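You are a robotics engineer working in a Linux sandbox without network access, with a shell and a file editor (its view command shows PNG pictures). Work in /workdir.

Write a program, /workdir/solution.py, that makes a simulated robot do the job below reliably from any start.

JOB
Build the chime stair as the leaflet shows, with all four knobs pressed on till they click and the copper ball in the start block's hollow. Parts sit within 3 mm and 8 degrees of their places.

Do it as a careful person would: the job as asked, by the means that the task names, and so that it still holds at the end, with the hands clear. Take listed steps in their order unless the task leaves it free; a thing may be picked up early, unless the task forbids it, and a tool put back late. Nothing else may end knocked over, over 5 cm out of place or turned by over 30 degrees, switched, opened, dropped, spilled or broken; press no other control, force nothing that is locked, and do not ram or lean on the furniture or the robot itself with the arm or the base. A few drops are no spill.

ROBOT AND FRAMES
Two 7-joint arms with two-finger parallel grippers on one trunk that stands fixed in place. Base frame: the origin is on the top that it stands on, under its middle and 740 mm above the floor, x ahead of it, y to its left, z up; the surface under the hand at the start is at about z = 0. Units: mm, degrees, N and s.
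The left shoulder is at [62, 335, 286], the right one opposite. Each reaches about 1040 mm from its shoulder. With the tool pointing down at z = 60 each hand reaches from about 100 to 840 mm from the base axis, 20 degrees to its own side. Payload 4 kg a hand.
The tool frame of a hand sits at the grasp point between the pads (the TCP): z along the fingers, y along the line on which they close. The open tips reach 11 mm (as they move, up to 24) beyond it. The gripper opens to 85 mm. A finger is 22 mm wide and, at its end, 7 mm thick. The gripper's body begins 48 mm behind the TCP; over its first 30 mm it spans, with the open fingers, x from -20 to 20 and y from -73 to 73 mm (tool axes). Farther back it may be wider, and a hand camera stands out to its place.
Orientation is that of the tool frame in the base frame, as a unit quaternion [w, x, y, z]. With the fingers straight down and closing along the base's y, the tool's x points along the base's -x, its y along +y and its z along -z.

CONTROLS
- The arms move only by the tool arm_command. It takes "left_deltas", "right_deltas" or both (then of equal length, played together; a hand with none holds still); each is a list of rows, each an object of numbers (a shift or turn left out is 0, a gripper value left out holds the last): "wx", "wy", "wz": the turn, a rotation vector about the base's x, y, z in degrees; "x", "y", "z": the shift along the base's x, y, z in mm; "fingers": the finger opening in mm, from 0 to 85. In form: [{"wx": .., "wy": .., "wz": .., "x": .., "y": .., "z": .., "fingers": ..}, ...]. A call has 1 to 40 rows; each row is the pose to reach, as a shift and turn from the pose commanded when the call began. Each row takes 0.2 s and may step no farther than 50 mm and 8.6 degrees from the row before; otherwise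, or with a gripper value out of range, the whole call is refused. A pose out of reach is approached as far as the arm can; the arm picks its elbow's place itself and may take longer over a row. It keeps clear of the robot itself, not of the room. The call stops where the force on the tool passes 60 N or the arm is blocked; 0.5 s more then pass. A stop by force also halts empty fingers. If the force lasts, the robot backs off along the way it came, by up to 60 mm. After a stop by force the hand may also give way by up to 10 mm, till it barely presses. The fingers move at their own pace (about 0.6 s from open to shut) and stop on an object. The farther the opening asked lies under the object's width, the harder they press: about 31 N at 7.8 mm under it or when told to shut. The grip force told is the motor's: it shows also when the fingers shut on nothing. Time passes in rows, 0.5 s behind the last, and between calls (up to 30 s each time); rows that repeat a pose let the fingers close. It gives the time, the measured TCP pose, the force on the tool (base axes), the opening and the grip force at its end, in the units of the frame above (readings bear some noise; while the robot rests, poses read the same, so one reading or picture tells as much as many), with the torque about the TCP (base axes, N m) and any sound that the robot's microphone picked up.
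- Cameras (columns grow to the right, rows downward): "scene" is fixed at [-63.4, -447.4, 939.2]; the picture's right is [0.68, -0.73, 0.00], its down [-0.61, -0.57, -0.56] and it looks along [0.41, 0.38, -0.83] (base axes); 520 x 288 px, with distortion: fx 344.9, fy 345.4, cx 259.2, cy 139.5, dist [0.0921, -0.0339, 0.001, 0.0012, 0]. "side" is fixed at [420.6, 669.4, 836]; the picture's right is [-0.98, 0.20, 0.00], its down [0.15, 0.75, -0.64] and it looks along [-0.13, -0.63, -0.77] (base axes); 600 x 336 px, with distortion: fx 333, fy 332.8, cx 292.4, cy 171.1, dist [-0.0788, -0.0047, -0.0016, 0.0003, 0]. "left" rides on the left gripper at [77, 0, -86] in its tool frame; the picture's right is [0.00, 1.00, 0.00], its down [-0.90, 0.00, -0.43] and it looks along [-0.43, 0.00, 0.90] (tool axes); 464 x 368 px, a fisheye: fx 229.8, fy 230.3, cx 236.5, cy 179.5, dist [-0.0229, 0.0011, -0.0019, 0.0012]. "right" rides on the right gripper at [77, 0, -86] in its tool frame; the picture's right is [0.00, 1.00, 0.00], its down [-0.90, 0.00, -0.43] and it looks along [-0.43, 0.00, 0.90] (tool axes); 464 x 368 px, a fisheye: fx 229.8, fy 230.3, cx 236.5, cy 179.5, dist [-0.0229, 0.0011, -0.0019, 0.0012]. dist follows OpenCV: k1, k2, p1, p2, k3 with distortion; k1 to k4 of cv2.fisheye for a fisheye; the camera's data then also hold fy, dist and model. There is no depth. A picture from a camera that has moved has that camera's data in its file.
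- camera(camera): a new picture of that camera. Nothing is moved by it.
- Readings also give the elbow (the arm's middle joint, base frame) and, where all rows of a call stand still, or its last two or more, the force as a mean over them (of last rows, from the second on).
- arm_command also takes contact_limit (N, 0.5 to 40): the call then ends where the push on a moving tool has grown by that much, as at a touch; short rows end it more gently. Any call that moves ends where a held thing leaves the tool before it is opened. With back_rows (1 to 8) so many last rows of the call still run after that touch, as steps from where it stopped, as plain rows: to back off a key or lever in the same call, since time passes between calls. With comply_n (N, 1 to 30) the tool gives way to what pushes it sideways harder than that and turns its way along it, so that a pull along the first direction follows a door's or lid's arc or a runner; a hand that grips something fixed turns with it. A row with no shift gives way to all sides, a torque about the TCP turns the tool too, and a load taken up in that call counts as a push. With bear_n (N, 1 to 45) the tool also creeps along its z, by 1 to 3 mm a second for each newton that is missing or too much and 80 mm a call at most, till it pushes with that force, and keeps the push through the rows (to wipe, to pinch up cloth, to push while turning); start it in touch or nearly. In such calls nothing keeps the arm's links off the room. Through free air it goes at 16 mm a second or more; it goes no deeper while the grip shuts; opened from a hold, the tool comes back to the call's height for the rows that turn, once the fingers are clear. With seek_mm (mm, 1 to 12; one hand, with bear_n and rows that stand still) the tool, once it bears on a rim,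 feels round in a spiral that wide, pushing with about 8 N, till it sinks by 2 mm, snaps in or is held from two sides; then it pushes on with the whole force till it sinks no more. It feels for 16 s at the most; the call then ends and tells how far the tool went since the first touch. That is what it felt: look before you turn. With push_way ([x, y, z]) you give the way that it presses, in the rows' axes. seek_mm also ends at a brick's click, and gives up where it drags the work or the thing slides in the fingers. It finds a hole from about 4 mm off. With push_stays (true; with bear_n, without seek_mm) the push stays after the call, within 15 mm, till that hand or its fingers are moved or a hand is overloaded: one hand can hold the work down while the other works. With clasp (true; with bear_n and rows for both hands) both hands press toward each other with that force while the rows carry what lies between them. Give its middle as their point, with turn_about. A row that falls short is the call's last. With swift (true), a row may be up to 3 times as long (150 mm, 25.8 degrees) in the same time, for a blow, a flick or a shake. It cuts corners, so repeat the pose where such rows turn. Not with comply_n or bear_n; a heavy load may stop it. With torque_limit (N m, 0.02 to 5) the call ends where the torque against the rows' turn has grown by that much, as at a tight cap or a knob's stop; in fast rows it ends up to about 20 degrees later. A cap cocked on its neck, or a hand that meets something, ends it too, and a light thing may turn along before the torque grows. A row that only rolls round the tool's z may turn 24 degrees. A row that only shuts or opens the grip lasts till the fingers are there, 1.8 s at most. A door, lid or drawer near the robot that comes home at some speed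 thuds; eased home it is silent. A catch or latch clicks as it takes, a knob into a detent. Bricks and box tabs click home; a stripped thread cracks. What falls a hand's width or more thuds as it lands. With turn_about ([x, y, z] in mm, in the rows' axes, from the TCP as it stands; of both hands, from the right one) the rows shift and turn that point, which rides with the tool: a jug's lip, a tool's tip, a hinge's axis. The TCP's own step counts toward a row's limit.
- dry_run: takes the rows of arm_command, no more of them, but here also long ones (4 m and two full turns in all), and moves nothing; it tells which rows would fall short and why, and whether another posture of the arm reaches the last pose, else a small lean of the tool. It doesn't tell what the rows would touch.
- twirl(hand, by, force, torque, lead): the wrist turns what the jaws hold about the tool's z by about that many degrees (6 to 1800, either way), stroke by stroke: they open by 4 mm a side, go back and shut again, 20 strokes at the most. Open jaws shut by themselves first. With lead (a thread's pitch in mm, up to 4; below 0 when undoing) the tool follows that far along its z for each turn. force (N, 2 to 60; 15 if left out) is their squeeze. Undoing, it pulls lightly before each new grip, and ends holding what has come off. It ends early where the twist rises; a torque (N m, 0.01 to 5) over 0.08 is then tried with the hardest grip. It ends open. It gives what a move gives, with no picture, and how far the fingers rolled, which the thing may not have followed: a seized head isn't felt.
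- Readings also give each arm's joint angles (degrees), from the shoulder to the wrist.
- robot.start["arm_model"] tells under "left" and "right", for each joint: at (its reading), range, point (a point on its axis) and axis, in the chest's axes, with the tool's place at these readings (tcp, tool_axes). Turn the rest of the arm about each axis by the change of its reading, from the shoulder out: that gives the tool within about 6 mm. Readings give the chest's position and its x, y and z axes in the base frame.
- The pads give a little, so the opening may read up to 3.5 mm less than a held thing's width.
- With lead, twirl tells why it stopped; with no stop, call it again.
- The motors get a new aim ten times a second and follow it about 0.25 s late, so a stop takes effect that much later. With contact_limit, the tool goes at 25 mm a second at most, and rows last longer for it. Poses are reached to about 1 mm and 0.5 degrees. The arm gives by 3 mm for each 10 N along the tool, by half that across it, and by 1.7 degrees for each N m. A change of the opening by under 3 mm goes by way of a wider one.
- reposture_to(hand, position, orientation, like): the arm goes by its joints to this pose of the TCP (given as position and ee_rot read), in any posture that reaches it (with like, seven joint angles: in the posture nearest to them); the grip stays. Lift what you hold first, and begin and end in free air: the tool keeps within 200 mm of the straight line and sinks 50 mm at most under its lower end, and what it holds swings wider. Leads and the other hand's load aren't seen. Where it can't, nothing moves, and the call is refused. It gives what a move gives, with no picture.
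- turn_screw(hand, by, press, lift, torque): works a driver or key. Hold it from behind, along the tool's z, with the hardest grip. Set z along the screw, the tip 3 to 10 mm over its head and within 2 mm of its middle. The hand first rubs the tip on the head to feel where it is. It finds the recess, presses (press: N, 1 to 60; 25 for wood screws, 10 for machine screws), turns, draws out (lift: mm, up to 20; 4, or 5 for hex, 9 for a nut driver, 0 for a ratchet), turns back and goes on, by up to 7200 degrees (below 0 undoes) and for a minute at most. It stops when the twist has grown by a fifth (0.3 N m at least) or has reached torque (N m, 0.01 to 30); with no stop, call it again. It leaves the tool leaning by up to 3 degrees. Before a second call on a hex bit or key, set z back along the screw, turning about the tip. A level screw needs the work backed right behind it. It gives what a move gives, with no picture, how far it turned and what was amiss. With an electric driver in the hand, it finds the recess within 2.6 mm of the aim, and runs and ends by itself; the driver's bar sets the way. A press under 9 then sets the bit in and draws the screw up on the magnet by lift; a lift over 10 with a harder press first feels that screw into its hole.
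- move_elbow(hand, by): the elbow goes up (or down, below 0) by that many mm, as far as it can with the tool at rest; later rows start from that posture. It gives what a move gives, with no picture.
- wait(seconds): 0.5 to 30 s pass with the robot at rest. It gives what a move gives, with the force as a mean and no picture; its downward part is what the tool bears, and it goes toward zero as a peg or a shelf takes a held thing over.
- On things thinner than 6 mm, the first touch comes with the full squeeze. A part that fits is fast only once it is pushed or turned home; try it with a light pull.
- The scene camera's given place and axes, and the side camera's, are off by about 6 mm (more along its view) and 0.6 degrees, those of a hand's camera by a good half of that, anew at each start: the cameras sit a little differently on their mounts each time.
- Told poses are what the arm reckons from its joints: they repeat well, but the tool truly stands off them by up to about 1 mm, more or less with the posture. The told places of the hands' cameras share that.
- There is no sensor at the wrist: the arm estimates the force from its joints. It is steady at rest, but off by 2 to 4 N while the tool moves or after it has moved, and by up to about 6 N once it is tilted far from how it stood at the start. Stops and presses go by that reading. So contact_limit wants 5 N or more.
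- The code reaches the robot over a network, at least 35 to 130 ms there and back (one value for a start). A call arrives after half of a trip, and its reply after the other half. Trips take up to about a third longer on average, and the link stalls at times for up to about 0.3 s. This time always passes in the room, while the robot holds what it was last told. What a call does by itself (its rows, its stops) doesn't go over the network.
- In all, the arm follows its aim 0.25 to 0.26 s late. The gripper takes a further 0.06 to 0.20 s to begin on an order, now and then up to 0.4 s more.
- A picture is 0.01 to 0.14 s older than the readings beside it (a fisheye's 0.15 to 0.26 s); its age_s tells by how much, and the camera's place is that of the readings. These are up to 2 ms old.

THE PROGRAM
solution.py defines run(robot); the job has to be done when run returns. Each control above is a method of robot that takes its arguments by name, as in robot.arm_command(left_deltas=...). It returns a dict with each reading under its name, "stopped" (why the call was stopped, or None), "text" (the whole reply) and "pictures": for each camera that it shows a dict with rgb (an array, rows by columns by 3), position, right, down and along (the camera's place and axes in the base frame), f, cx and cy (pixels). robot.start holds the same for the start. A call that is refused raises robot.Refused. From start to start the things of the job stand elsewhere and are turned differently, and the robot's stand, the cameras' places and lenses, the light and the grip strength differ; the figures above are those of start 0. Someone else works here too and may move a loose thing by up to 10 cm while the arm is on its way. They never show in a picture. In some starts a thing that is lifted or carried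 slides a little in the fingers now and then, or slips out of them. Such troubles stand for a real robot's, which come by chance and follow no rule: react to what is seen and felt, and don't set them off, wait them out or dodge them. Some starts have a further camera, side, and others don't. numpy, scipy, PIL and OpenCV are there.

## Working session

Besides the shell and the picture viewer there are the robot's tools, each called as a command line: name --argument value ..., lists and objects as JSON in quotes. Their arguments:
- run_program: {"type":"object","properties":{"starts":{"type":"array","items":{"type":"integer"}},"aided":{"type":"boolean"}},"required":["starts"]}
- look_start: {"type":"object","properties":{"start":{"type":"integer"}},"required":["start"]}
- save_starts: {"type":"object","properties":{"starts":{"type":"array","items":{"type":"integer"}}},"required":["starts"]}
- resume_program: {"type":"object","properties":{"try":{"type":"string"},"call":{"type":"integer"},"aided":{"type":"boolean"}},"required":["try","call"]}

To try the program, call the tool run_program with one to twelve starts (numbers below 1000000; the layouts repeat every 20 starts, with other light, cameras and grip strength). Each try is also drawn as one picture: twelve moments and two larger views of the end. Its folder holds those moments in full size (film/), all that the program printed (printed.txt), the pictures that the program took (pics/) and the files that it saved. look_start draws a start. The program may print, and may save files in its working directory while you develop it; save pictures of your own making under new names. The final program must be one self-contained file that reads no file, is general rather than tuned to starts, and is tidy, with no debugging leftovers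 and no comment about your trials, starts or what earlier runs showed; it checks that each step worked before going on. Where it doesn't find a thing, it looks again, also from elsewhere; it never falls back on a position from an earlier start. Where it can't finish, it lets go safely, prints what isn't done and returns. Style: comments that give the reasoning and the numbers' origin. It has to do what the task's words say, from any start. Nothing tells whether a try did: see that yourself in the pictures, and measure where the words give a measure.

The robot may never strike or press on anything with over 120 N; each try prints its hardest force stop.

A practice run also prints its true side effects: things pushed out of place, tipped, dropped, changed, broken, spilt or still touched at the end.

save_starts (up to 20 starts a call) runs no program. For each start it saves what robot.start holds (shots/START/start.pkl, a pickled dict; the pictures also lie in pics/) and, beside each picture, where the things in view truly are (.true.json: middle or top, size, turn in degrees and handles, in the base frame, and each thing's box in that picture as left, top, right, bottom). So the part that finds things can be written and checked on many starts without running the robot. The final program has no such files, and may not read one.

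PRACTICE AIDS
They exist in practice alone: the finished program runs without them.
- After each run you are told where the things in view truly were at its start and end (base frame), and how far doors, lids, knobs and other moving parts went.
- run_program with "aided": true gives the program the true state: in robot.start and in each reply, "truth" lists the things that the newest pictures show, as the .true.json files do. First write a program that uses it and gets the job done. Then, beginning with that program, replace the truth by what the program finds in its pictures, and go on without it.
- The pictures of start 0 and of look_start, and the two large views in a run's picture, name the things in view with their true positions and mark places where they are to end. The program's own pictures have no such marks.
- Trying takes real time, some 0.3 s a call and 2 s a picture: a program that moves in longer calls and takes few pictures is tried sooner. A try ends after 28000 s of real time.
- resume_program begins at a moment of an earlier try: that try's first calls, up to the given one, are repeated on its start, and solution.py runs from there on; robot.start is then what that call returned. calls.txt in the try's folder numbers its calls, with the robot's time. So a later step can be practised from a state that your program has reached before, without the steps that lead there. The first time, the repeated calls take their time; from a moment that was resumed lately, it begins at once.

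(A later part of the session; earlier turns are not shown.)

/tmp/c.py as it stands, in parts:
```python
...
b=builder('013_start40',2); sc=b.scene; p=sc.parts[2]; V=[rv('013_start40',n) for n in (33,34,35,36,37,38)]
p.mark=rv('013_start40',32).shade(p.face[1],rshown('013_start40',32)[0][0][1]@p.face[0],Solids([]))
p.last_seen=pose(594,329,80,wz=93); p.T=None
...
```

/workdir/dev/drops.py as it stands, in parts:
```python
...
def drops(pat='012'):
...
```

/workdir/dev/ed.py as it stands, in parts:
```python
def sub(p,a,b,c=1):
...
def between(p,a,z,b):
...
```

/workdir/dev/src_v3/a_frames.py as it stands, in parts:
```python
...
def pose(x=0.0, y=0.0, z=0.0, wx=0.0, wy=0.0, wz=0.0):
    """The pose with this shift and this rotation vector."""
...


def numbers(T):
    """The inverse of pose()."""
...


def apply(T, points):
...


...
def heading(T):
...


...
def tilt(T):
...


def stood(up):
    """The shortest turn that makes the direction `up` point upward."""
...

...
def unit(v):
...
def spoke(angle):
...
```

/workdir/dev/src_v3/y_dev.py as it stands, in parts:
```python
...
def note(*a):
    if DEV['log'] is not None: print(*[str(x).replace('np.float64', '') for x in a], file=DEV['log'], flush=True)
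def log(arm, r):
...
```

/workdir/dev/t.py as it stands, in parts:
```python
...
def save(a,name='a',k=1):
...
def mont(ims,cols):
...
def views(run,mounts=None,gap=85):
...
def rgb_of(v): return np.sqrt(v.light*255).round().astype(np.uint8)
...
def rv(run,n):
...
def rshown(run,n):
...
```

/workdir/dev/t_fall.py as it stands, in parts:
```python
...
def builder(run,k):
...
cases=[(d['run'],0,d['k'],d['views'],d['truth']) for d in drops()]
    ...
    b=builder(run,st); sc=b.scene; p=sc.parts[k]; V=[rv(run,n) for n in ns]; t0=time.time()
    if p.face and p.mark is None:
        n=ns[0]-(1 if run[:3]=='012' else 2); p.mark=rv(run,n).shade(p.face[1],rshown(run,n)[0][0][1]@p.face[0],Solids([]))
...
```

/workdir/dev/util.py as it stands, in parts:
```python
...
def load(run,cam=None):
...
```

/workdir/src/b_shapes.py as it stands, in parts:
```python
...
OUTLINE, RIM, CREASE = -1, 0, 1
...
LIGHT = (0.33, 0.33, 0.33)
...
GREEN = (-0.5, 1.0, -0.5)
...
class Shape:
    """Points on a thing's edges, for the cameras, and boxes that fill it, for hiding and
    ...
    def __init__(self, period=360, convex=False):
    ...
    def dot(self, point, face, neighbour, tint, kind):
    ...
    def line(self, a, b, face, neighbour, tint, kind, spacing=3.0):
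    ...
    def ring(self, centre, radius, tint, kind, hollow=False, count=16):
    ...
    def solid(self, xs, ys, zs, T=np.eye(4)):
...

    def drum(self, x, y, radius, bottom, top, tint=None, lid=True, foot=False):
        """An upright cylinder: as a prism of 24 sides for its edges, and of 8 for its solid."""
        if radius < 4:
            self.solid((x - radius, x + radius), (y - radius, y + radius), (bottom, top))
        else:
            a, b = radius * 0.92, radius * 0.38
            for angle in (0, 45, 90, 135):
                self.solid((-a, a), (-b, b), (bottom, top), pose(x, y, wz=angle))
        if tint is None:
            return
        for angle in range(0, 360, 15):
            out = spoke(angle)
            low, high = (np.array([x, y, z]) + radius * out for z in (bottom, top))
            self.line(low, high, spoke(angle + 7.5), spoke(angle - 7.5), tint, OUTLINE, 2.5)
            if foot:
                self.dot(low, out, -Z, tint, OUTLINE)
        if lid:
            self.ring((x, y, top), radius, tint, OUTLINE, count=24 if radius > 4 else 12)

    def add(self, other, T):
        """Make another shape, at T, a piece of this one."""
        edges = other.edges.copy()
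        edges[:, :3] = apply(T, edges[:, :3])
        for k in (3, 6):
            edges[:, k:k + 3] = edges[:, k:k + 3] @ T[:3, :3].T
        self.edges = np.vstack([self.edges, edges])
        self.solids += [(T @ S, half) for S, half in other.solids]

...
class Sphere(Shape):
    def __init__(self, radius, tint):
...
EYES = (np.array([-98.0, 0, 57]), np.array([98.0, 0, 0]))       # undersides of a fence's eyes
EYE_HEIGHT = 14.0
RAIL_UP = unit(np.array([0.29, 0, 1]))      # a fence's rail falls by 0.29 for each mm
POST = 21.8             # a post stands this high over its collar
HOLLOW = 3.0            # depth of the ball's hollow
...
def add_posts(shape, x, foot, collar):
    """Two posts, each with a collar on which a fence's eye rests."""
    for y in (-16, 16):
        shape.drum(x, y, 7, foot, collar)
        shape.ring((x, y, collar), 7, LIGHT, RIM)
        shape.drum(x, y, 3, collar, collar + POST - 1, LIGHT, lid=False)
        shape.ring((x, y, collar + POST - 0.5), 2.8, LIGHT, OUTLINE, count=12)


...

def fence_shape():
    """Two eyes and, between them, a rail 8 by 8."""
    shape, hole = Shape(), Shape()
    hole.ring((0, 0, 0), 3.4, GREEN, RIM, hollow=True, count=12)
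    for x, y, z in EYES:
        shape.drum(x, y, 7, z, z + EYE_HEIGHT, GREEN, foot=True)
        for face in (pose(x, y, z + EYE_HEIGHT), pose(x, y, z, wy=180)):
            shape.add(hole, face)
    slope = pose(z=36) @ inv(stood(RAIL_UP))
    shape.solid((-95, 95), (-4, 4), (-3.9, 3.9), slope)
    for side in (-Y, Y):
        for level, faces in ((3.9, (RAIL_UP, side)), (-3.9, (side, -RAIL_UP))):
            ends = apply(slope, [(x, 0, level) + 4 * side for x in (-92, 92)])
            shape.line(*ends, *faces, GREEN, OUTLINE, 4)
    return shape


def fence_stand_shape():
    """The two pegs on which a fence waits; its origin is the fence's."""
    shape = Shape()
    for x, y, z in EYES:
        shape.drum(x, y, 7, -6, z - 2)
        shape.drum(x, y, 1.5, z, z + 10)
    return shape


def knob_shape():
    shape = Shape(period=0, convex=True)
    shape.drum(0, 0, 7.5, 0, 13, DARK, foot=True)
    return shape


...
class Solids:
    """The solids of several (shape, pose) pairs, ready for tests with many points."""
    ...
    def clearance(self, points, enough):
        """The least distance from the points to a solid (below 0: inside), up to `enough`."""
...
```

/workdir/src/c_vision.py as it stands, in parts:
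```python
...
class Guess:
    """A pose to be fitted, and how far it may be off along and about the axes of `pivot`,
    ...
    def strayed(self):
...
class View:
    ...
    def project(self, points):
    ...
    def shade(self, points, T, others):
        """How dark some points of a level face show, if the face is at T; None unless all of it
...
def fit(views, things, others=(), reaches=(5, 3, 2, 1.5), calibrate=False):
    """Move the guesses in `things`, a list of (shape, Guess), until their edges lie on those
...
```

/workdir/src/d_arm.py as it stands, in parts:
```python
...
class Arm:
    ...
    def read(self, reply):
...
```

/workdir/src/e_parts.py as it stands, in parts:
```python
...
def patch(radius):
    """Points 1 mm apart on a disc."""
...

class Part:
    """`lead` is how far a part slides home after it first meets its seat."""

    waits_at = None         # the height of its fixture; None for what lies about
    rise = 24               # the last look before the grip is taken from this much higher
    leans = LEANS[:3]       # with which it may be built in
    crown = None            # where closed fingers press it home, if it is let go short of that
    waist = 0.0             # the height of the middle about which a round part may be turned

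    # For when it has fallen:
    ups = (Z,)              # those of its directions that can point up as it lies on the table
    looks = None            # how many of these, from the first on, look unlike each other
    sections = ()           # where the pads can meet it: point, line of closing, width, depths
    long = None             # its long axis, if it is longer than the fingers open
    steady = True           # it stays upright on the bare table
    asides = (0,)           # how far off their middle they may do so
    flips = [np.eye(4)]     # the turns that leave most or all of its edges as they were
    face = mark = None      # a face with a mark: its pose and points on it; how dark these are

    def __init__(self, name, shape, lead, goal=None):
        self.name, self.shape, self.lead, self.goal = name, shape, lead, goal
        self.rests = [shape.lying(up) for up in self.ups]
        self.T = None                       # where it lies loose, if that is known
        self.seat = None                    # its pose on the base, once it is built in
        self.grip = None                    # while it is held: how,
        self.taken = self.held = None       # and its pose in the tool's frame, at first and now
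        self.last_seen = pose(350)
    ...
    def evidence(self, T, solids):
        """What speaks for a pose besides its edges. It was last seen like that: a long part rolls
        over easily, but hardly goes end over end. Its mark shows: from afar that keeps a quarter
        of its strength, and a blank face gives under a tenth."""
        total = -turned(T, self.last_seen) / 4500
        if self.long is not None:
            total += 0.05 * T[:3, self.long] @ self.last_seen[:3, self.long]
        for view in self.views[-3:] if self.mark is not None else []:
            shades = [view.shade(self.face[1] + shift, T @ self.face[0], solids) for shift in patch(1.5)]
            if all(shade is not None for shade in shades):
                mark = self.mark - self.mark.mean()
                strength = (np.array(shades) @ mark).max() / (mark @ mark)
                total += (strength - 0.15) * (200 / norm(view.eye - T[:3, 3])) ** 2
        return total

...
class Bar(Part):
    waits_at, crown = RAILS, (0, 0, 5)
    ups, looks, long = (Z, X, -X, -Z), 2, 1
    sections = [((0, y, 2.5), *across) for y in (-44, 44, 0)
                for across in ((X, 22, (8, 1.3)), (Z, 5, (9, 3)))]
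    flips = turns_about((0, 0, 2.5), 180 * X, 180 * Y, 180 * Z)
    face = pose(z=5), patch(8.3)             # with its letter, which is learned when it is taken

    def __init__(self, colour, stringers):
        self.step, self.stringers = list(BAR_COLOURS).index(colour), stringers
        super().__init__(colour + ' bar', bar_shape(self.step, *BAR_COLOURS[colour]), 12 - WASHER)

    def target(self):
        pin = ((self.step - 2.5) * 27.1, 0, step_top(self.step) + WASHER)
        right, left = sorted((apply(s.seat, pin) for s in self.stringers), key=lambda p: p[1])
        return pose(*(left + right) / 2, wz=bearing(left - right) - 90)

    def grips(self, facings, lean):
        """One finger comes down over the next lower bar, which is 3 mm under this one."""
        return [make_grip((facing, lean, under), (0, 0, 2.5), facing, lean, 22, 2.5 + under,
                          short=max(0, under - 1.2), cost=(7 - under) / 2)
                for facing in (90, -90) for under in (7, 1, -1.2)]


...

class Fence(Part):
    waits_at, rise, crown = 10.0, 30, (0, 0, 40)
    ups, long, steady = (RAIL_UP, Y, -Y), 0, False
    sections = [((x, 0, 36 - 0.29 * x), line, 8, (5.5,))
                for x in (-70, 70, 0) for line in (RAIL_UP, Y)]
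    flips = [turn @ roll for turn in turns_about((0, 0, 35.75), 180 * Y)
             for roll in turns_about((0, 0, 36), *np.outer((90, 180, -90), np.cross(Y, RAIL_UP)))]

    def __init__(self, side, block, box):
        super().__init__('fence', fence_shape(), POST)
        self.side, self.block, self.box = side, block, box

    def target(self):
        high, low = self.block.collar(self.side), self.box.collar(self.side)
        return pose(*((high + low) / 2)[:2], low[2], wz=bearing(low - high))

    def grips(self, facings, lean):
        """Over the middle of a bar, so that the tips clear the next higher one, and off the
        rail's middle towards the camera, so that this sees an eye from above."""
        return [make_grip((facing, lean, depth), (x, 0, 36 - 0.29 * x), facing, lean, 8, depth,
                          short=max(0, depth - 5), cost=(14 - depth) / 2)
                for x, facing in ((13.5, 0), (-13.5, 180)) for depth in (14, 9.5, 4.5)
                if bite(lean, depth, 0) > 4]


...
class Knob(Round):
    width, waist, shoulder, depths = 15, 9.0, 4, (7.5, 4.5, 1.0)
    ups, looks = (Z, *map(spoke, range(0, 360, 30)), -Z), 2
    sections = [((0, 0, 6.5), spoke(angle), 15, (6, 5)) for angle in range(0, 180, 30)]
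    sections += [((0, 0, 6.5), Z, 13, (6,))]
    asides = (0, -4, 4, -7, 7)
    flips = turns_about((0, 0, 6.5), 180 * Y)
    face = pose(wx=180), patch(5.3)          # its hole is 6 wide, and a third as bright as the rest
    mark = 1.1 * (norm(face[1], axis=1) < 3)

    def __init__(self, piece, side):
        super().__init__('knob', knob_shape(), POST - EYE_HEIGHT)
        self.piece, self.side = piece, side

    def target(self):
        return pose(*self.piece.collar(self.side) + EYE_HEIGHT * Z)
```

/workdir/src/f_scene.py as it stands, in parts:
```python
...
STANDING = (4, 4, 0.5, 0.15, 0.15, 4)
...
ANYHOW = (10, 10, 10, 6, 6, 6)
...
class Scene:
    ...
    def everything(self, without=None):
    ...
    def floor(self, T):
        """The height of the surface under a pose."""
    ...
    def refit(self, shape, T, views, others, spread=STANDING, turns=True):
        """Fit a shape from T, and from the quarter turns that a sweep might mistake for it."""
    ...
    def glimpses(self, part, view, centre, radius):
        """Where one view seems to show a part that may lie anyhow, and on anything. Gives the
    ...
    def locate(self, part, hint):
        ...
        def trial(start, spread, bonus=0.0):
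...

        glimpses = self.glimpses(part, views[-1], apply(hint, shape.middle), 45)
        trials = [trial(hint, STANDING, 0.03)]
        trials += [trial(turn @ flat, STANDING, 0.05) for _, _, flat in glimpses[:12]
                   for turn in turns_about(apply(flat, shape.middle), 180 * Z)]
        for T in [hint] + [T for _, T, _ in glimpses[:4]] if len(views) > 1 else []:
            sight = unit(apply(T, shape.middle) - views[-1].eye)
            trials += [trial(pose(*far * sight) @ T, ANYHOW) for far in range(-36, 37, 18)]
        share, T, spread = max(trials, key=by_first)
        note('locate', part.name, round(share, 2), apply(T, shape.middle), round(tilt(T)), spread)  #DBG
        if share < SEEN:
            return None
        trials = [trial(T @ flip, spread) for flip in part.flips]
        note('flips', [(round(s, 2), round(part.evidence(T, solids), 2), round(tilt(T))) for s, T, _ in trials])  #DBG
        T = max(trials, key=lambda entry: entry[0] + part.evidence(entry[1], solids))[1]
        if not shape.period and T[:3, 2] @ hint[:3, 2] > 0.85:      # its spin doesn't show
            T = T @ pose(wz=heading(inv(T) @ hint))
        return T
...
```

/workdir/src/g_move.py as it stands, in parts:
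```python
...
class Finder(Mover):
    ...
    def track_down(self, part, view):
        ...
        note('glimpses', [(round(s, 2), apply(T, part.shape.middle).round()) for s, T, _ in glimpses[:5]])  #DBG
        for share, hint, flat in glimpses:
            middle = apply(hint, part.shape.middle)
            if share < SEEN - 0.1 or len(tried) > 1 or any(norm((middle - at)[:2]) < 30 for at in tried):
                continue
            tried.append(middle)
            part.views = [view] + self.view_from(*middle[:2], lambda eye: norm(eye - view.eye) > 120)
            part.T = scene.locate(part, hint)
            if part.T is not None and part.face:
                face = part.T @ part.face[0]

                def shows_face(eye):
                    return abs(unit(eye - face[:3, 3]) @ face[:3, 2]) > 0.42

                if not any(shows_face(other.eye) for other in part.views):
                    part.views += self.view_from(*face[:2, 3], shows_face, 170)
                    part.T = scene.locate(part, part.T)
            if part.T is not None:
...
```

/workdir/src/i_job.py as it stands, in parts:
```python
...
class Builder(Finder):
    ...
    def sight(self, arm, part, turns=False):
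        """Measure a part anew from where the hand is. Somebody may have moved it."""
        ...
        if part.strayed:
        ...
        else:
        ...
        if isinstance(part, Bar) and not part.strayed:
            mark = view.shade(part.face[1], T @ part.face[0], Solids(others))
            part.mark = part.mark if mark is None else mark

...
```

View /workdir/pics/a.png

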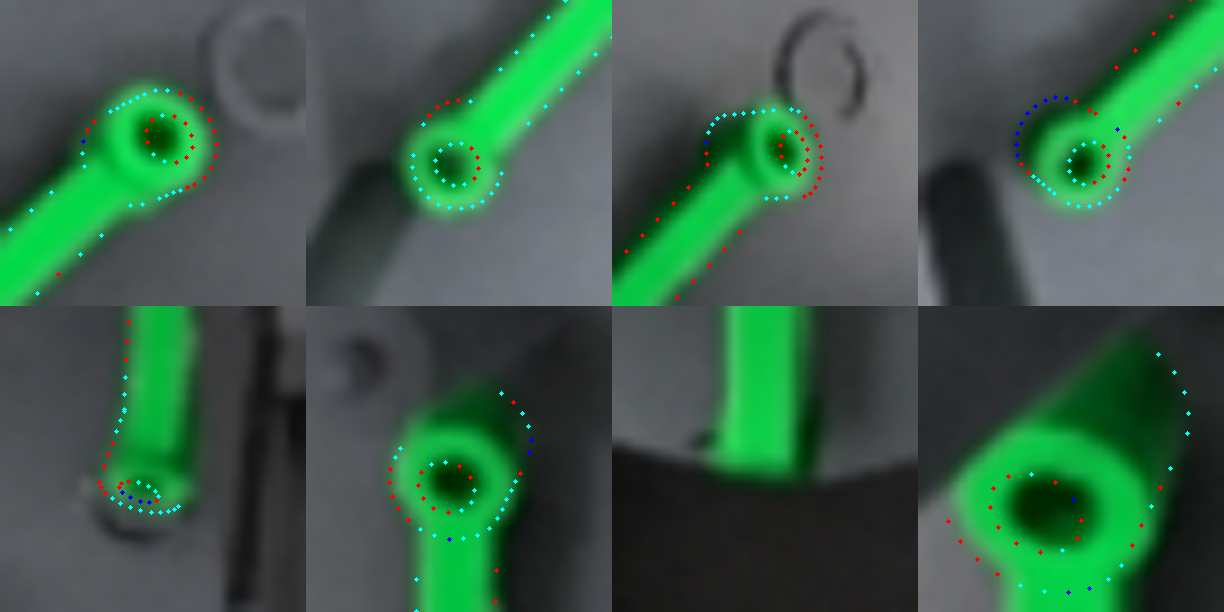

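```bash
cd /workdir; cat > /tmp/c2.py <<'EOF'
import sys; sys.argv=['x']
exec(open('/workdir/dev/t_fall.py').read().split("if __name__")[0])
def fence2(r,hr=3.4):
    shape, hole, rail = Shape(), Shape(), Shape()
    hole.ring((0, 0, 0), hr, GREEN, RIM, hollow=True, count=12)
    for x, y, z in EYES:
        shape.drum(x, y, 7, z, z + EYE_HEIGHT, GREEN, foot=True)
        for face in (pose(x, y, z + EYE_HEIGHT), pose(x, y, z, wy=180)): shape.add(hole, face)
    for angle in range(0,360,15):
        o=r*spoke(angle); rail.line(o-92*Z,o+92*Z,spoke(angle+7.5),spoke(angle-7.5),GREEN,OUTLINE,4)
    rail.solid((-3,3),(-3,3),(-95,95))
    shape.add(rail,pose(z=35.5)@inv(stood(RAIL_UP))@pose(wy=90))
    return shape
shapes=[fence_shape(),fence2(4),fence2(4.3),fence2(4,2.9)]
b=builder('013_start41',12); sc=b.scene; p=sc.parts[12]; V=[rv('013_start41',n) for n in (46,47,48,49)]
p.T=None; others=sc.everything(p)
for sh in shapes:
  out=[]
  for roll in (0,90,180):
    T=pose(351,-306,13,wz=51)@pose(wx=roll)@pose(z=-9)@p.rests[0]
    for vs in (V[:2],V[1:]):
      for sp in (STANDING,ANYHOW):
        s,F=sc.refit(sh,T,vs,others,sp,False); out.append('%.2f/%.0f'%(s,tilt(F)))
    out.append('|')
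  print(*out)
for run in ('011_start20','011_start21','011_start29','013_start42'):
  n=None; k=0
  for l in open(f'/workdir/runs/{run}/log.txt'):
    if l.startswith('====='): k=int(l.split()[1])
    if l.startswith('   view'): n=int(l.split()[1])
    if k in (11,12) and l.startswith(('sight','line_up','inspect')):
        v=rv(run,n); P,O=rshown(run,n); T=P[-1][1]; out=[]
        for sh in shapes:
            g=Guess(T,(1,1,1,.3,.5,.5),pose(z=36)); s,=fit([v],[(sh,g)],O+P[:-1]); out.append('%.2f %s'%(s,g.strayed()[:3].round(1)))
        print(run[-2:],n,l[:7],*out)
EOF
python3 /tmp/c2.py | head -50
```

```text
0.67/16 0.80/25 0.60/16 0.76/27 | 0.60/90 0.65/72 0.73/90 0.78/98 | 0.66/164 0.67/164 0.67/164 0.78/154 |
0.81/16 0.81/19 0.75/16 0.78/21 | 0.69/90 0.76/100 0.74/90 0.78/97 | 0.73/164 0.75/162 0.69/164 0.77/160 |
0.80/16 0.81/19 0.75/16 0.77/20 | 0.72/90 0.78/101 0.77/90 0.80/98 | 0.76/164 0.76/162 0.70/164 0.76/161 |
0.83/16 0.85/19 0.75/16 0.80/21 | 0.69/90 0.76/100 0.74/90 0.78/97 | 0.74/164 0.79/162 0.69/164 0.82/161 |
20 89 sight f 0.88 [ 0.   0.  -0.2] 0.88 [ 0.   0.1 -0.2] 0.86 [ 0.   0.  -0.1] 0.87 [-0.   0.1 -0. ]
20 90 sight f 0.88 [ 0.   0.  -0.3] 0.88 [ 0.   0.1 -0.3] 0.89 [ 0.   0.1 -0.2] 0.83 [ 0.   0.1 -0.3]
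20 91 line_up 0.71 [ 0.  -0.1  0.1] 0.60 [0.1 0.3 0.2] 0.71 [0.  0.2 0.1] 0.53 [ 0.1  0.2 -0.3]
20 92 line_up 0.70 [0. 0. 0.] 0.56 [0.  0.1 0. ] 0.72 [0.  0.4 0.1] 0.47 [-0.1  0.1 -0.6]
20 93 inspect 0.84 [ 0.  -0.   0.4] 0.87 [0.  0.  0.2] 0.79 [-0.1  0.   0.3] 0.87 [0.  0.  0.2]
20 94 sight f 0.88 [ 0.   0.  -0.2] 0.88 [ 0.   0.  -0.2] 0.88 [ 0.   0.  -0.1] 0.87 [-0.1  0.  -0.1]
20 95 sight f 0.86 [ 0.1 -0.  -0.1] 0.88 [ 0.   0.1 -0.3] 0.85 [ 0.1  0.1 -0. ] 0.81 [-0.   0.1 -0.5]
20 96 line_up 0.73 [-0. -0. -0.] 0.53 [ 0.   0.2 -0. ] 0.71 [-0.   0.1 -0. ] 0.51 [-0.   0.  -0.5]
20 97 line_up 0.67 [-0.  0. -0.] 0.55 [-0.  -0.3 -0. ] 0.68 [-0.   0.3 -0. ] 0.52 [-0.   0.4 -0.5]
20 98 inspect 0.83 [-0.   0.   0.2] 0.86 [0.1 0.1 0.2] 0.81 [-0.1  0.   0.2] 0.86 [0.1 0.1 0.2]
21 69 sight f 0.84 [ 0.1  0.  -0.4] 0.86 [ 0.1  0.  -0.4] 0.82 [ 0.1  0.  -0.2] 0.86 [-0.   0.  -0.2]
21 70 sight f 0.85 [ 0.1 -0.  -0.1] 0.86 [ 0.1  0.  -0.2] 0.86 [0.1 0.  0. ] 0.78 [-0.   0.  -0.6]
21 71 line_up 0.80 [ 0.  -0.   0.1] 0.73 [0.1 0.2 0.1] 0.81 [0.  0.1 0.1] 0.63 [ 0.1  0.  -0.5]
21 72 line_up 0.79 [ 0.  -0.   0.1] 0.72 [0.1 0.2 0.1] 0.79 [0.  0.1 0.1] 0.64 [ 0.1  0.1 -0.5]
21 73 inspect 0.86 [ 0.  -0.   0.1] 0.86 [ 0.  0. -0.] 0.86 [-0.1  0.   0. ] 0.86 [ 0.  0. -0.]
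21 74 sight f 0.87 [ 0.  -0.  -0.2] 0.88 [ 0.   0.  -0.4] 0.84 [ 0.  0. -0.] 0.88 [-0.  0. -0.]
21 75 sight f 0.83 [ 0.1 -0.  -0.1] 0.82 [ 0.1  0.1 -0.4] 0.82 [ 0.1  0.1 -0.1] 0.76 [ 0.   0.1 -0.6]
21 76 line_up 0.79 [ 0.  -0.   0.1] 0.68 [0.1 0.1 0.1] 0.79 [0.  0.1 0.1] 0.59 [ 0.1  0.  -0.5]
21 77 line_up 0.79 [0.  0.  0.1] 0.75 [0.1 0.2 0.1] 0.79 [0.  0.1 0.1] 0.63 [ 0.1  0.1 -0.5]
21 78 inspect 0.85 [ 0.  -0.   0.3] 0.84 [0.1 0.  0.3] 0.81 [-0.1 -0.   0.4] 0.84 [0.1 0.  0.3]
29 66 sight f 0.86 [ 0.1 -0.  -0.4] 0.86 [ 0.1 -0.  -0.4] 0.83 [ 0.1 -0.  -0.2] 0.87 [-0.  -0.  -0.1]
29 67 sight f 0.87 [ 0.1 -0.  -0.3] 0.86 [ 0.   0.  -0.5] 0.83 [ 0.1 -0.  -0.1] 0.79 [ 0.   0.  -0.5]
29 68 line_up 0.79 [ 0.  -0.1  0. ] 0.72 [ 0.1 -0.1  0.1] 0.80 [ 0. -0.  0.] 0.63 [ 0.2  0.  -0.4]
29 69 line_up 0.75 [0. 0. 0.] 0.73 [0.1 0.  0.2] 0.77 [0.  0.1 0. ] 0.60 [ 0.2  0.1 -0.4]
29 70 inspect 0.82 [ 0.1 -0.   0.5] 0.84 [ 0.1 -0.   0.2] 0.80 [0.  0.  0.6] 0.84 [ 0.1 -0.   0.2]
29 71 sight f 0.87 [ 0.1 -0.  -0.5] 0.88 [ 0.1 -0.  -0.6] 0.84 [ 0.1 -0.  -0.3] 0.89 [-0.  -0.  -0.3]
29 72 sight f 0.87 [ 0.  -0.  -0.3] 0.86 [ 0.   0.  -0.5] 0.85 [ 0.1  0.  -0.1] 0.79 [ 0.   0.  -0.5]
29 73 line_up 0.77 [ 0.  -0.1  0.1] 0.72 [0.1 0.1 0.1] 0.77 [0.  0.  0.1] 0.59 [ 0.2 -0.1 -0.4]
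29 74 line_up 0.77 [0. 0. 0.] 0.71 [0.1 0.  0.2] 0.77 [-0.  0.  0.] 0.57 [ 0.2  0.1 -0.5]
29 75 inspect 0.84 [0.  0.  0.1] 0.84 [ 0.   0.  -0.1] 0.83 [-0.  -0.   0.2] 0.84 [ 0.   0.  -0.1]
42 36 sight f 0.84 [ 0.1 -0.  -0.4] 0.84 [ 0.1 -0.1 -0.4] 0.83 [ 0.1 -0.1 -0.1] 0.86 [-0.  -0.1 -0.2]
42 37 sight f 0.86 [ 0.1 -0.  -0.4] 0.86 [ 0.1 -0.1 -0.5] 0.85 [ 0.1 -0.1 -0.2] 0.80 [ 0.  -0.1 -0.4]
42 41 sight f 0.83 [0.  0.1 0.1] 0.84 [ 0.  0. -0.] 0.83 [0.  0.  0.3] 0.84 [0.1 0.  0.2]
42 42 sight f 0.89 [-0.2  0.1 -0.5] 0.88 [-0.1  0.  -0.5] 0.88 [-0.2  0.  -0.6] 0.83 [ 0.1  0.  -0.3]
42 43 line_up 0.80 [ 0.  -0.   0.1] 0.77 [ 0.1 -0.2  0.1] 0.79 [ 0.  -0.2  0.1] 0.65 [ 0.2 -0.2  0.1]
42 44 line_up 0.80 [ 0. -0.  0.] 0.76 [ 0.1 -0.2  0.1] 0.79 [-0.1 -0.2 -0.1] 0.63 [ 0.1 -0.2  0.1]
42 45 inspect 0.84 [0.1 0.  0.4] 0.81 [ 0.1 -0.1  0.2] 0.82 [ 0.  -0.1  0.5] 0.81 [ 0.1 -0.1  0.2]
42 46 sight f 0.84 [ 0.1 -0.  -0.4] 0.85 [ 0.1 -0.1 -0.4] 0.85 [ 0.1 -0.1 -0.2] 0.89 [-0.  -0.1 -0.1]
42 47 sight f 0.84 [ 0.1 -0.  -0.4] 0.84 [ 0.  -0.1 -0.5] 0.82 [ 0.1 -0.1 -0.2] 0.77 [-0.  -0.1 -0.5]
42 50 sight f 0.78 [-0.1  0.1 -0.1] 0.82 [0.  0.2 0.3] 0.82 [0.1 0.1 0.3] 0.82 [0.  0.2 0.3]
42 51 sight f 0.62 [-0.1  0.2 -0.1] 0.64 [-0.1  0.4  0.3] 0.67 [-0.2  0.5  0.4] 0.64 [-0.1  0.4  0.3]
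42 52 sight f 0.73 [-0.3 -0.1  0. ] 0.67 [-0.3  0.1  0.6] 0.72 [-0.2 -0.   0.6] 0.67 [-0.3  0.1  0.6]
42 53 sight f 0.72 [-0.1  0.3 -0.3] 0.78 [0.  0.3 0.1] 0.78 [0.1 0.1 0.1] 0.78 [0.  0.3 0.1]
42 54 sight f 0.71 [-0.1  0.1 -0.2] 0.68 [-0.2  0.2  0.4] 0.74 [-0.1  0.4  0.4] 0.68 [-0.2  0.2  0.4]
42 57 line_up 0.76 [-0.  0. -0.] 0.71 [ 0.1 -0.   0.2] 0.74 [-0.  -0.  -0.1] 0.60 [-0.  -0.  -0.1]
42 58 line_up 0.74 [-0.  -0.  -0.1] 0.69 [-0. -0. -0.] 0.75 [-0.  -0.1 -0.1] 0.61 [-0.1  0.  -0.2]
```

```bash
cd /workdir; cat > /tmp/e.py <<'EOF'
exec(open('/workdir/dev/ed.py').read())
between('b_shapes.py','def fence_shape():','def fence_stand_shape','''def fence_shape():
    """Two eyes and, between them, a round rail."""
    shape, hole, rail = Shape(), Shape(), Shape()
    hole.ring((0, 0, 0), 3.4, GREEN, RIM, hollow=True, count=12)
    for x, y, z in EYES:
        shape.drum(x, y, 7, z, z + EYE_HEIGHT, GREEN, foot=True)
    for face in EYE_FACES:
        shape.add(hole, face)
    rail.wall(0, 0, 4.25, -92, 92, GREEN, spacing=4)
    rail.solid((-3.9, 3.9), (-4, 4), (-95, 95))
    shape.add(rail, RAIL @ pose(wy=90))
    return shape


''')
between('b_shapes.py','    def drum(self','    def add(self','''    def wall(self, x, y, radius, bottom, top, tint, spacing=2.5):
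        """The outline of an upright cylinder, as that of a prism of 24 sides."""
        for angle in range(0, 360, 15):
            low, high = (np.array([x, y, z]) + radius * spoke(angle) for z in (bottom, top))
            self.line(low, high, spoke(angle + 7.5), spoke(angle - 7.5), tint, OUTLINE, spacing)

    def drum(self, x, y, radius, bottom, top, tint=None):
        """An upright cylinder. Its solid is a prism of 4 or 8 sides; with a tint, it has edges."""
        if radius < 4:
            self.solid((x - radius, x + radius), (y - radius, y + radius), (bottom, top))
        else:
            a, b = radius * 0.92, radius * 0.38
            for angle in (0, 45, 90, 135):
                self.solid((-a, a), (-b, b), (bottom, top), pose(x, y, wz=angle))
        if tint is not None:
            self.wall(x, y, radius, bottom, top, tint)
            self.ring((x, y, top), radius, tint, OUTLINE, count=24)
            for out in map(spoke, range(0, 360, 15)):
                self.dot((x, y, bottom) + radius * out, out, -Z, tint, OUTLINE)

''')
sub('b_shapes.py','GREEN, foot=True)','GREEN)')
sub('b_shapes.py','DARK, foot=True)','DARK)')
sub('b_shapes.py','''        shape.drum(x, y, 3, collar, collar + POST - 1, LIGHT, lid=False)
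''','''        shape.drum(x, y, 3, collar, collar + POST - 1)
        shape.wall(x, y, 3, collar, collar + POST - 1, LIGHT)
''')
sub('b_shapes.py','''RAIL_UP = unit(np.array([0.29, 0, 1]))      # a fence's rail falls by 0.29 for each mm
''','''EYE_FACES = [pose(*eye + EYE_HEIGHT * Z) for eye in EYES] + [pose(*eye, wy=180) for eye in EYES]
RAIL = pose(z=35.6, wy=16.2)        # the middle of a fence's rail, with x along it
''')
between('e_parts.py','class Fence(Part):','    def __init__(self, side','''class Fence(Part):
    waits_at, rise, crown = 10.0, 30, (0, 0, 40)
    ups, long, steady = (RAIL[:3, 2], Y, -Y), 0, False
    sections = [(apply(RAIL, x * X), (RAIL @ pose(wx=roll))[:3, 1], 8, (5.5,))
                for x in (-73, 73, 0) for roll in range(0, 180, 30)]
    flips = [RAIL @ pose(wy=turn) @ pose(wx=roll) @ inv(RAIL)
             for turn in (0, 180) for roll in range(0, 360, 90)]
    faces, spots, mark = EYE_FACES, HOLE_SPOTS, HOLE

''')
sub('e_parts.py','(x, 0, 36 - 0.29 * x), facing, lean, 8, depth,','apply(RAIL, x * X), facing, lean, 8, depth - 0.4,')
sub('e_parts.py','for x, facing in ((13.5, 0), (-13.5, 180))','for x, facing in ((14, 0), (-14, 180))')
sub('e_parts.py','''    face = pose(wx=180), patch(5.3)          # its hole is 6 wide, and a third as bright as the rest
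    mark = 1.1 * (norm(face[1], axis=1) < 3)
''','''    faces, spots, mark = [pose(wx=180)], HOLE_SPOTS, HOLE
''')
sub('e_parts.py','''    face = pose(z=5), patch(8.3)             # with its letter, which is learned when it is taken
''','''    faces, spots = [pose(z=5)], patch(8.3)          # its letter is learned when it is taken
''')
sub('e_parts.py','''    face = mark = None      # a face with a mark: its pose and points on it; how dark these are
''','''    faces = ()              # the poses of the faces that bear a mark
    spots = mark = None     # points on such a face, and how dark they are
''')
sub('e_parts.py','''class Part:''','''HOLE_SPOTS = patch(5.3)
HOLE = 1.1 * (norm(HOLE_SPOTS, axis=1) < 3)     # 6 wide, and a third as bright as the face round it


class Part:''')
between('e_parts.py','        for view in self.views[-3:] if','            if all(shade','''        for view, face in itertools.product(self.views[-3:], self.faces * (self.mark is not None)):
            shades = [view.shade(self.spots + shift, T @ face, solids) for shift in patch(1.5)]
''')
sub('e_parts.py','norm(view.eye - T[:3, 3])) ** 2','norm(view.eye - (T @ face)[:3, 3])) ** 2')
sub('g_move.py','''part.face:
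                face = part.T @ part.face[0]''','''part.faces:
                face = part.T @ part.faces[0]''')
sub('i_job.py','view.shade(part.face[1], T @ part.face[0], Solids(others))','view.shade(part.spots, T @ part.faces[0], Solids(others))')
EOF
python3 /tmp/e.py; grep -n "RAIL_UP\|\.face\b\|\.face\[" src/*.py; sed -i 's/p\.face and/p.faces and/; s/p\.face\[1\]/p.spots/; s/p\.face\[0\]/p.faces[0]/' dev/t_fall.py /tmp/c.py;  python3 /tmp/c.py | cut -c1-260 | head -11; python3 dev/t_fall.py 21 0 2 11| cut -c1-200
```

```text
   #0 t0/0 l [541.1  51.6 316. ] F [0. 0. 0.] gap 85.2 q [ 21  36 -20  55  12  90 143]  
   #0 t0/0 r [ 445.3 -311.8  283.8] F [0. 0. 0.] gap 85.2 q [-49  40 -91  96  41  86 135]  
locate fence 0.82 [ 351.81 -305.51   14.1 ] 17 (4, 4, 0.5, 0.15, 0.15, 4)
flips [((0.79), (1.12), 17), ((0.65), (0.05), 96), ((0.73), (1.06), 163), ((0.64), (0.09), 84), ((0.78), (0.99), 163), ((0.64), (-0.02), 96), ((0.73), (0.96), 17), ((0.65), (-0.06), 84)]
[ 354.93 -295.54  -19.47   13.    -12.2    51.53] 51.04760095785678 2.4679384231567383
locate fence 0.84 [ 351.83 -305.62   14.38] 17 (4, 4, 0.5, 0.15, 0.15, 4)
flips [((0.81), (1.63), 17), ((0.69), (0.04), 96), ((0.72), (1.57), 163), ((0.64), (0.09), 84), ((0.81), (1.5), 163), ((0.64), (-0.02), 96), ((0.72), (1.48), 17), ((0.67), (-0.06), 84)]
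[ 354.96 -295.54  -19.52   13.08  -12.31   51.47] 50.9718000672333 3.0120601654052734
locate fence 0.75 [ 351.66 -305.67   14.43] 17 (4, 4, 0.5, 0.15, 0.15, 4)
flips [((0.73), (2.58), 17), ((0.73), (0.02), 96), ((0.66), (2.45), 163), ((0.65), (0.08), 84), ((0.73), (2.47), 163), ((0.65), (-0.03), 96), ((0.65), (2.36), 17), ((0.74), (-0.08), 84)]
[ 354.88 -295.52  -19.37   13.14  -12.42   51.31] 50.81293442541574 2.8711588382720947
0 012_start12 knob glimpses [0.72, 0.62, 0.58] -> [ 529. -113.   10.] tilt 2 -> [ 528. -113.    7.] tilt 0 ([528.0, -113.0, 7.0], 90) 3s
2 012_start12 knob glimpses [0.8, 0.8, 0.8] -> [ 431. -577.    7.] tilt 180 -> [ 431. -577.    7.] tilt 180 ([431.0, -577.0, 7.0], 180) 3s
11 012_start17 knob glimpses [0.6, 0.57, 0.57] -> [509. 250.   8.] tilt 90 -> [509. 250.   8.] tilt 90 ([509.0, 252.0, 7.0], 90) 3s
21 011_start25 fence glimpses [0.86, 0.81, 0.73] -> [ 402. -206.   14.] tilt 19 None 6s
```

```bash
cd /workdir; python3 -c "
exec(open('dev/t.py').read())
from drops import drops
d=drops()[0] if isinstance(drops(),list) else list(drops())[0]
print(d['views'],d['truth'])
ims=[]
for n in d['views']:
    v=rv(d['run'],n); c=v.project(np.array([528,-113,7.])).astype(int); ims.append(cv2.resize(rgb_of(v)[c[1]-20:c[1]+20,c[0]-20:c[0]+20],None,fx=6,fy=6,interpolation=cv2.INTER_CUBIC))
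    print([ (t['centre'],t['tilt']) for t in pickle.load(open('runs/%s/view_%03d.pkl'%(d['run'],n),'rb'))['truth'] if 'knob' in t['name']])
save(mont(ims,4))
"
```

```text
[13, 14, 15] {'name': 'push-on knob', 'centre': [528.0, -113.0, 7.0], 'size': [15.0, 15.0, 13.0], 'yaw': 105.0, 'tilt': 90, 'foot_top_z': [-2.0, 17.0]}
[([247.0, -477.0, 7.0], 0), ([528.0, -113.0, 7.0], 90)]
[([247.0, -477.0, 7.0], 0), ([528.0, -113.0, 7.0], 90)]
[([247.0, -477.0, 7.0], 0), ([528.0, -113.0, 7.0], 90)]
```

View /workdir/pics/a.png

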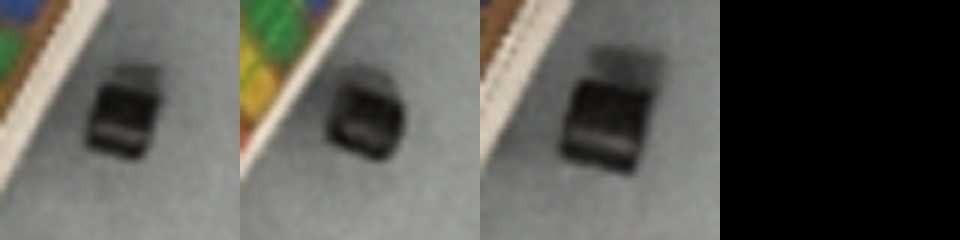

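```bash
cd /workdir; cat > /tmp/c3.py <<'EOF'
import sys; sys.argv=['x']
exec(open('/workdir/dev/t_fall.py').read().split("if __name__")[0])
run,st,k,ns,t=cases[0]
b=builder(run,st); sc=b.scene; p=sc.parts[k]; V=[rv(run,n) for n in ns]; p.last_seen=p.T; p.T=None
others=sc.everything(p); print([ (numbers(T).round()) for s,T in sc.fixtures])
for yaw in (15,105):
  for vs in (V[:1],V[:2],V):
    s,T=sc.refit(p.shape,pose(528,-113,0,wz=yaw)@p.rests[1],vs,others,STANDING,False); print(yaw,len(vs),round(s,2),apply(T,p.shape.middle),heading(T),Solids(others).clearance(apply(T,p.shape.skin),10))
for vs in (V[:1],V[:2],V):
    s,T=sc.refit(p.shape,pose(528,-113,0),vs,others,STANDING,False); print('up',len(vs),round(s,2),apply(T,p.shape.middle))
for v in V:
    G=sc.glimpses(p,v,np.array([528,-113]),45); print([(round(s,2),apply(T,p.shape.middle).round(),round(tilt(T)),apply(F,p.shape.middle).round()) for s,T,F in G[:8]])
EOF
python3 /tmp/c3.py | sed 's/np.float64//g;s/array//g'
```

```text
[([0., 0., 0., 0., 0., 0.]), ([561., -11.,   0.,   0.,   0.,   1.]), ([ 735., -630.,    0.,    0.,    0.,    0.]), ([ 427., -310.,   10.,   -0.,   -0.,  -90.]), ([ 481., -309.,   10.,   -0.,   -0.,  -90.])]
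15 1 0.78 [ 528.14 -112.93    7.49] -158.32892519100776 0.5936338037617475
15 2 0.88 [ 528.21 -113.31    7.58] 13.037370040955507 0.6806578723468135
15 3 0.9 [ 528.04 -113.16    7.49] 136.1640869464353 0.5927163085311662
105 1 0.78 [ 528.37 -113.11    7.5 ] 100.97169629197393 0.5999999607086721
105 2 0.78 [ 527.97 -113.39    7.53] -63.029339272472605 0.6339170274383079
105 3 0.77 [ 527.86 -113.34    7.49] -67.13048148979583 0.5915788675012266
up 1 0.69 [ 528.26 -112.78    6.49]
up 2 0.73 [ 528.05 -113.45    6.55]
up 3 0.67 [ 528.04 -113.39    6.57]
[((0.69), ([ 528., -113.,   10.]), 2, ([ 528., -113.,    7.])), ((0.62), ([ 570., -160.,   92.]), 88, ([ 570., -158.,    8.])), ((0.6), ([ 528., -121.,   64.]), 96, ([ 530., -125.,    8.])), ((0.55), ([546., -81.,  93.]), 7, ([546., -83.,   7.])), ((0.52), ([558., -75.,  11.]), 6, ([558., -74.,   7.])), ((0.49), ([ 546., -157.,   98.]), 86, ([ 544., -156.,    8.])), ((0.41), ([ 530., -118.,    9.]), 1, ([ 534., -122.,    7.])), ((0.4), ([ 546., -150.,   90.]), 4, ([ 546., -150.,    7.]))]
[((0.75), ([ 529., -113.,    9.]), 1, ([ 528., -113.,    7.])), ((0.75), ([ 531., -113.,   15.]), 86, ([ 531., -113.,    8.])), ((0.62), ([ 557., -105.,   83.]), 5, ([ 558., -104.,    7.])), ((0.57), ([ 549., -108.,   59.]), 5, ([ 546., -108.,    7.])), ((0.55), ([ 544., -110.,   52.]), 100, ([ 546., -108.,    8.])), ((0.55), ([572., -78.,  62.]), 5, ([568., -78.,   7.])), ((0.53), ([ 559., -103.,   94.]), 87, ([ 560., -102.,    8.])), ((0.48), ([573., -79.,  68.]), 82, ([568., -78.,   8.]))]
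[((0.55), ([559., -74.,  11.]), 10, ([560., -72.,   7.])), ((0.54), ([ 528., -126.,   55.]), 93, ([ 528., -126.,    8.])), ((0.52), ([ 550., -161.,   49.]), 85, ([ 552., -158.,    8.])), ((0.51), ([ 566., -159.,   94.]), 83, ([ 567., -158.,    8.])), ((0.5), ([548., -78.,  69.]), 8, ([550., -68.,   7.])), ((0.5), ([ 528., -113.,    8.]), 4, ([ 528., -113.,    7.])), ((0.5), ([ 530., -119.,    7.]), 5, ([ 530., -124.,    7.])), ((0.43), ([ 534., -120.,   20.]), 90, ([ 536., -124.,    8.]))]
```

```bash
cd /workdir; cat > /tmp/e.py <<'EOF'
exec(open('/workdir/dev/ed.py').read())
sub('f_scene.py','''        share, T, spread = max(trials, key=by_first)
        note('locate\'''','''        if isinstance(part, Knob):          # it is too small for a sweep to tell how it lies
            T = max(trials, key=by_first)[1]
            spot = pose(*apply(T, shape.middle)[:2], self.floor(T))
            trials += [trial(spot @ pose(wz=yaw) @ rest, STANDING, 0.05)
                       for rest in part.rests[:part.looks] for yaw in range(0, 180, 30)]
        share, T, spread = max(trials, key=by_first)
        note('locate\'''')
EOF
python3 /tmp/e.py; python3 dev/t_fall.py 0 2 4 7 11 14 16 17 18| cut -c1-200 & python3 dev/t_plan.py 11 12 13 14 | cut -c1-250; wait; python3 dev/build.py
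```

```text
0 012_start12 knob glimpses [0.72, 0.62, 0.58] -> [ 528. -113.    8.] tilt 90 -> [ 528. -113.    7.] tilt 90 ([528.0, -113.0, 7.0], 90) 3s
2 012_start12 knob glimpses [0.8, 0.8, 0.8] -> [ 431. -577.    7.] tilt 180 -> [ 431. -577.    7.] tilt 180 ([431.0, -577.0, 7.0], 180) 3s
4 012_start14 knob glimpses [0.75, 0.6, 0.6] -> [473. -36.   6.] tilt 180 -> [473. -36.   6.] tilt 180 ([473.0, -36.0, 7.0], 180) 3s
7 012_start15 knob glimpses [0.8, 0.8, 0.75] -> [ 303. -329.   11.] tilt 7 -> [ 303. -329.   11.] tilt 7 ([303.0, -329.0, 11.0], 0) 3s
11 012_start17 knob glimpses [0.6, 0.57, 0.57] -> [510. 252.   8.] tilt 90 -> [510. 252.   8.] tilt 90 ([509.0, 252.0, 7.0], 90) 3s
14 012_start18 knob glimpses [0.75, 0.73, 0.72] -> [ 382. -104.    6.] tilt 0 -> [ 382. -104.    7.] tilt 0 ([381.0, -105.0, 7.0], 0) 3s
16 012_start18 knob glimpses [0.6, 0.6, 0.6] -> [310. -43.   7.] tilt 0 -> [310. -43.   7.] tilt 0 ([309.0, -45.0, 7.0], 0) 3s
17 012_start19 knob glimpses [0.78, 0.78, 0.72] -> [485. -44.   8.] tilt 90 -> [485. -44.   8.] tilt 90 ([484.0, -45.0, 7.0], 90) 3s
18 012_start19 knob glimpses [0.8, 0.75, 0.7] -> [ 243. -562.    7.] tilt 90 -> [ 257. -526.   11.] tilt 0 ([257.0, -526.0, 11.0], 0) 3s
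11 15s blue bar l4 lean15 | yellow bar l10 lean15 | orange bar l7 | end box l9 lean15D(272,-30)
12 15s purple bar l4 lean15 | green bar l4 lean15 | yellow bar l6 | orange bar l10 lean15 | red bar l4 lean15 | end box l6 lean15 | knob r6 lean15(7.5, 0, -15) 3s
13 64s purple bar l4 lean15 | blue bar l4 lean15 | green bar l4 lean15 | yellow bar l7 | orange bar l10 lean15 | red bar l4 lean15 | start block r11 lean25D(313,-109) | end box r6 lean15 | knob r6(1.0, 0, 0) 27s | knob r13 lean25(7.5, 0, -25)D(287,-9
14 27s purple bar l4 lean15 | green bar l4 lean15 | yellow bar l6 | orange bar l10 lean15 | red bar l4 lean15 | end box r8 lean15D(332,-160) | knob r6 lean15(7.5, 0, -15) 5s | knob r11 lean25(7.5, 0, -25)D(247,-145) 13s
2250 lines
```

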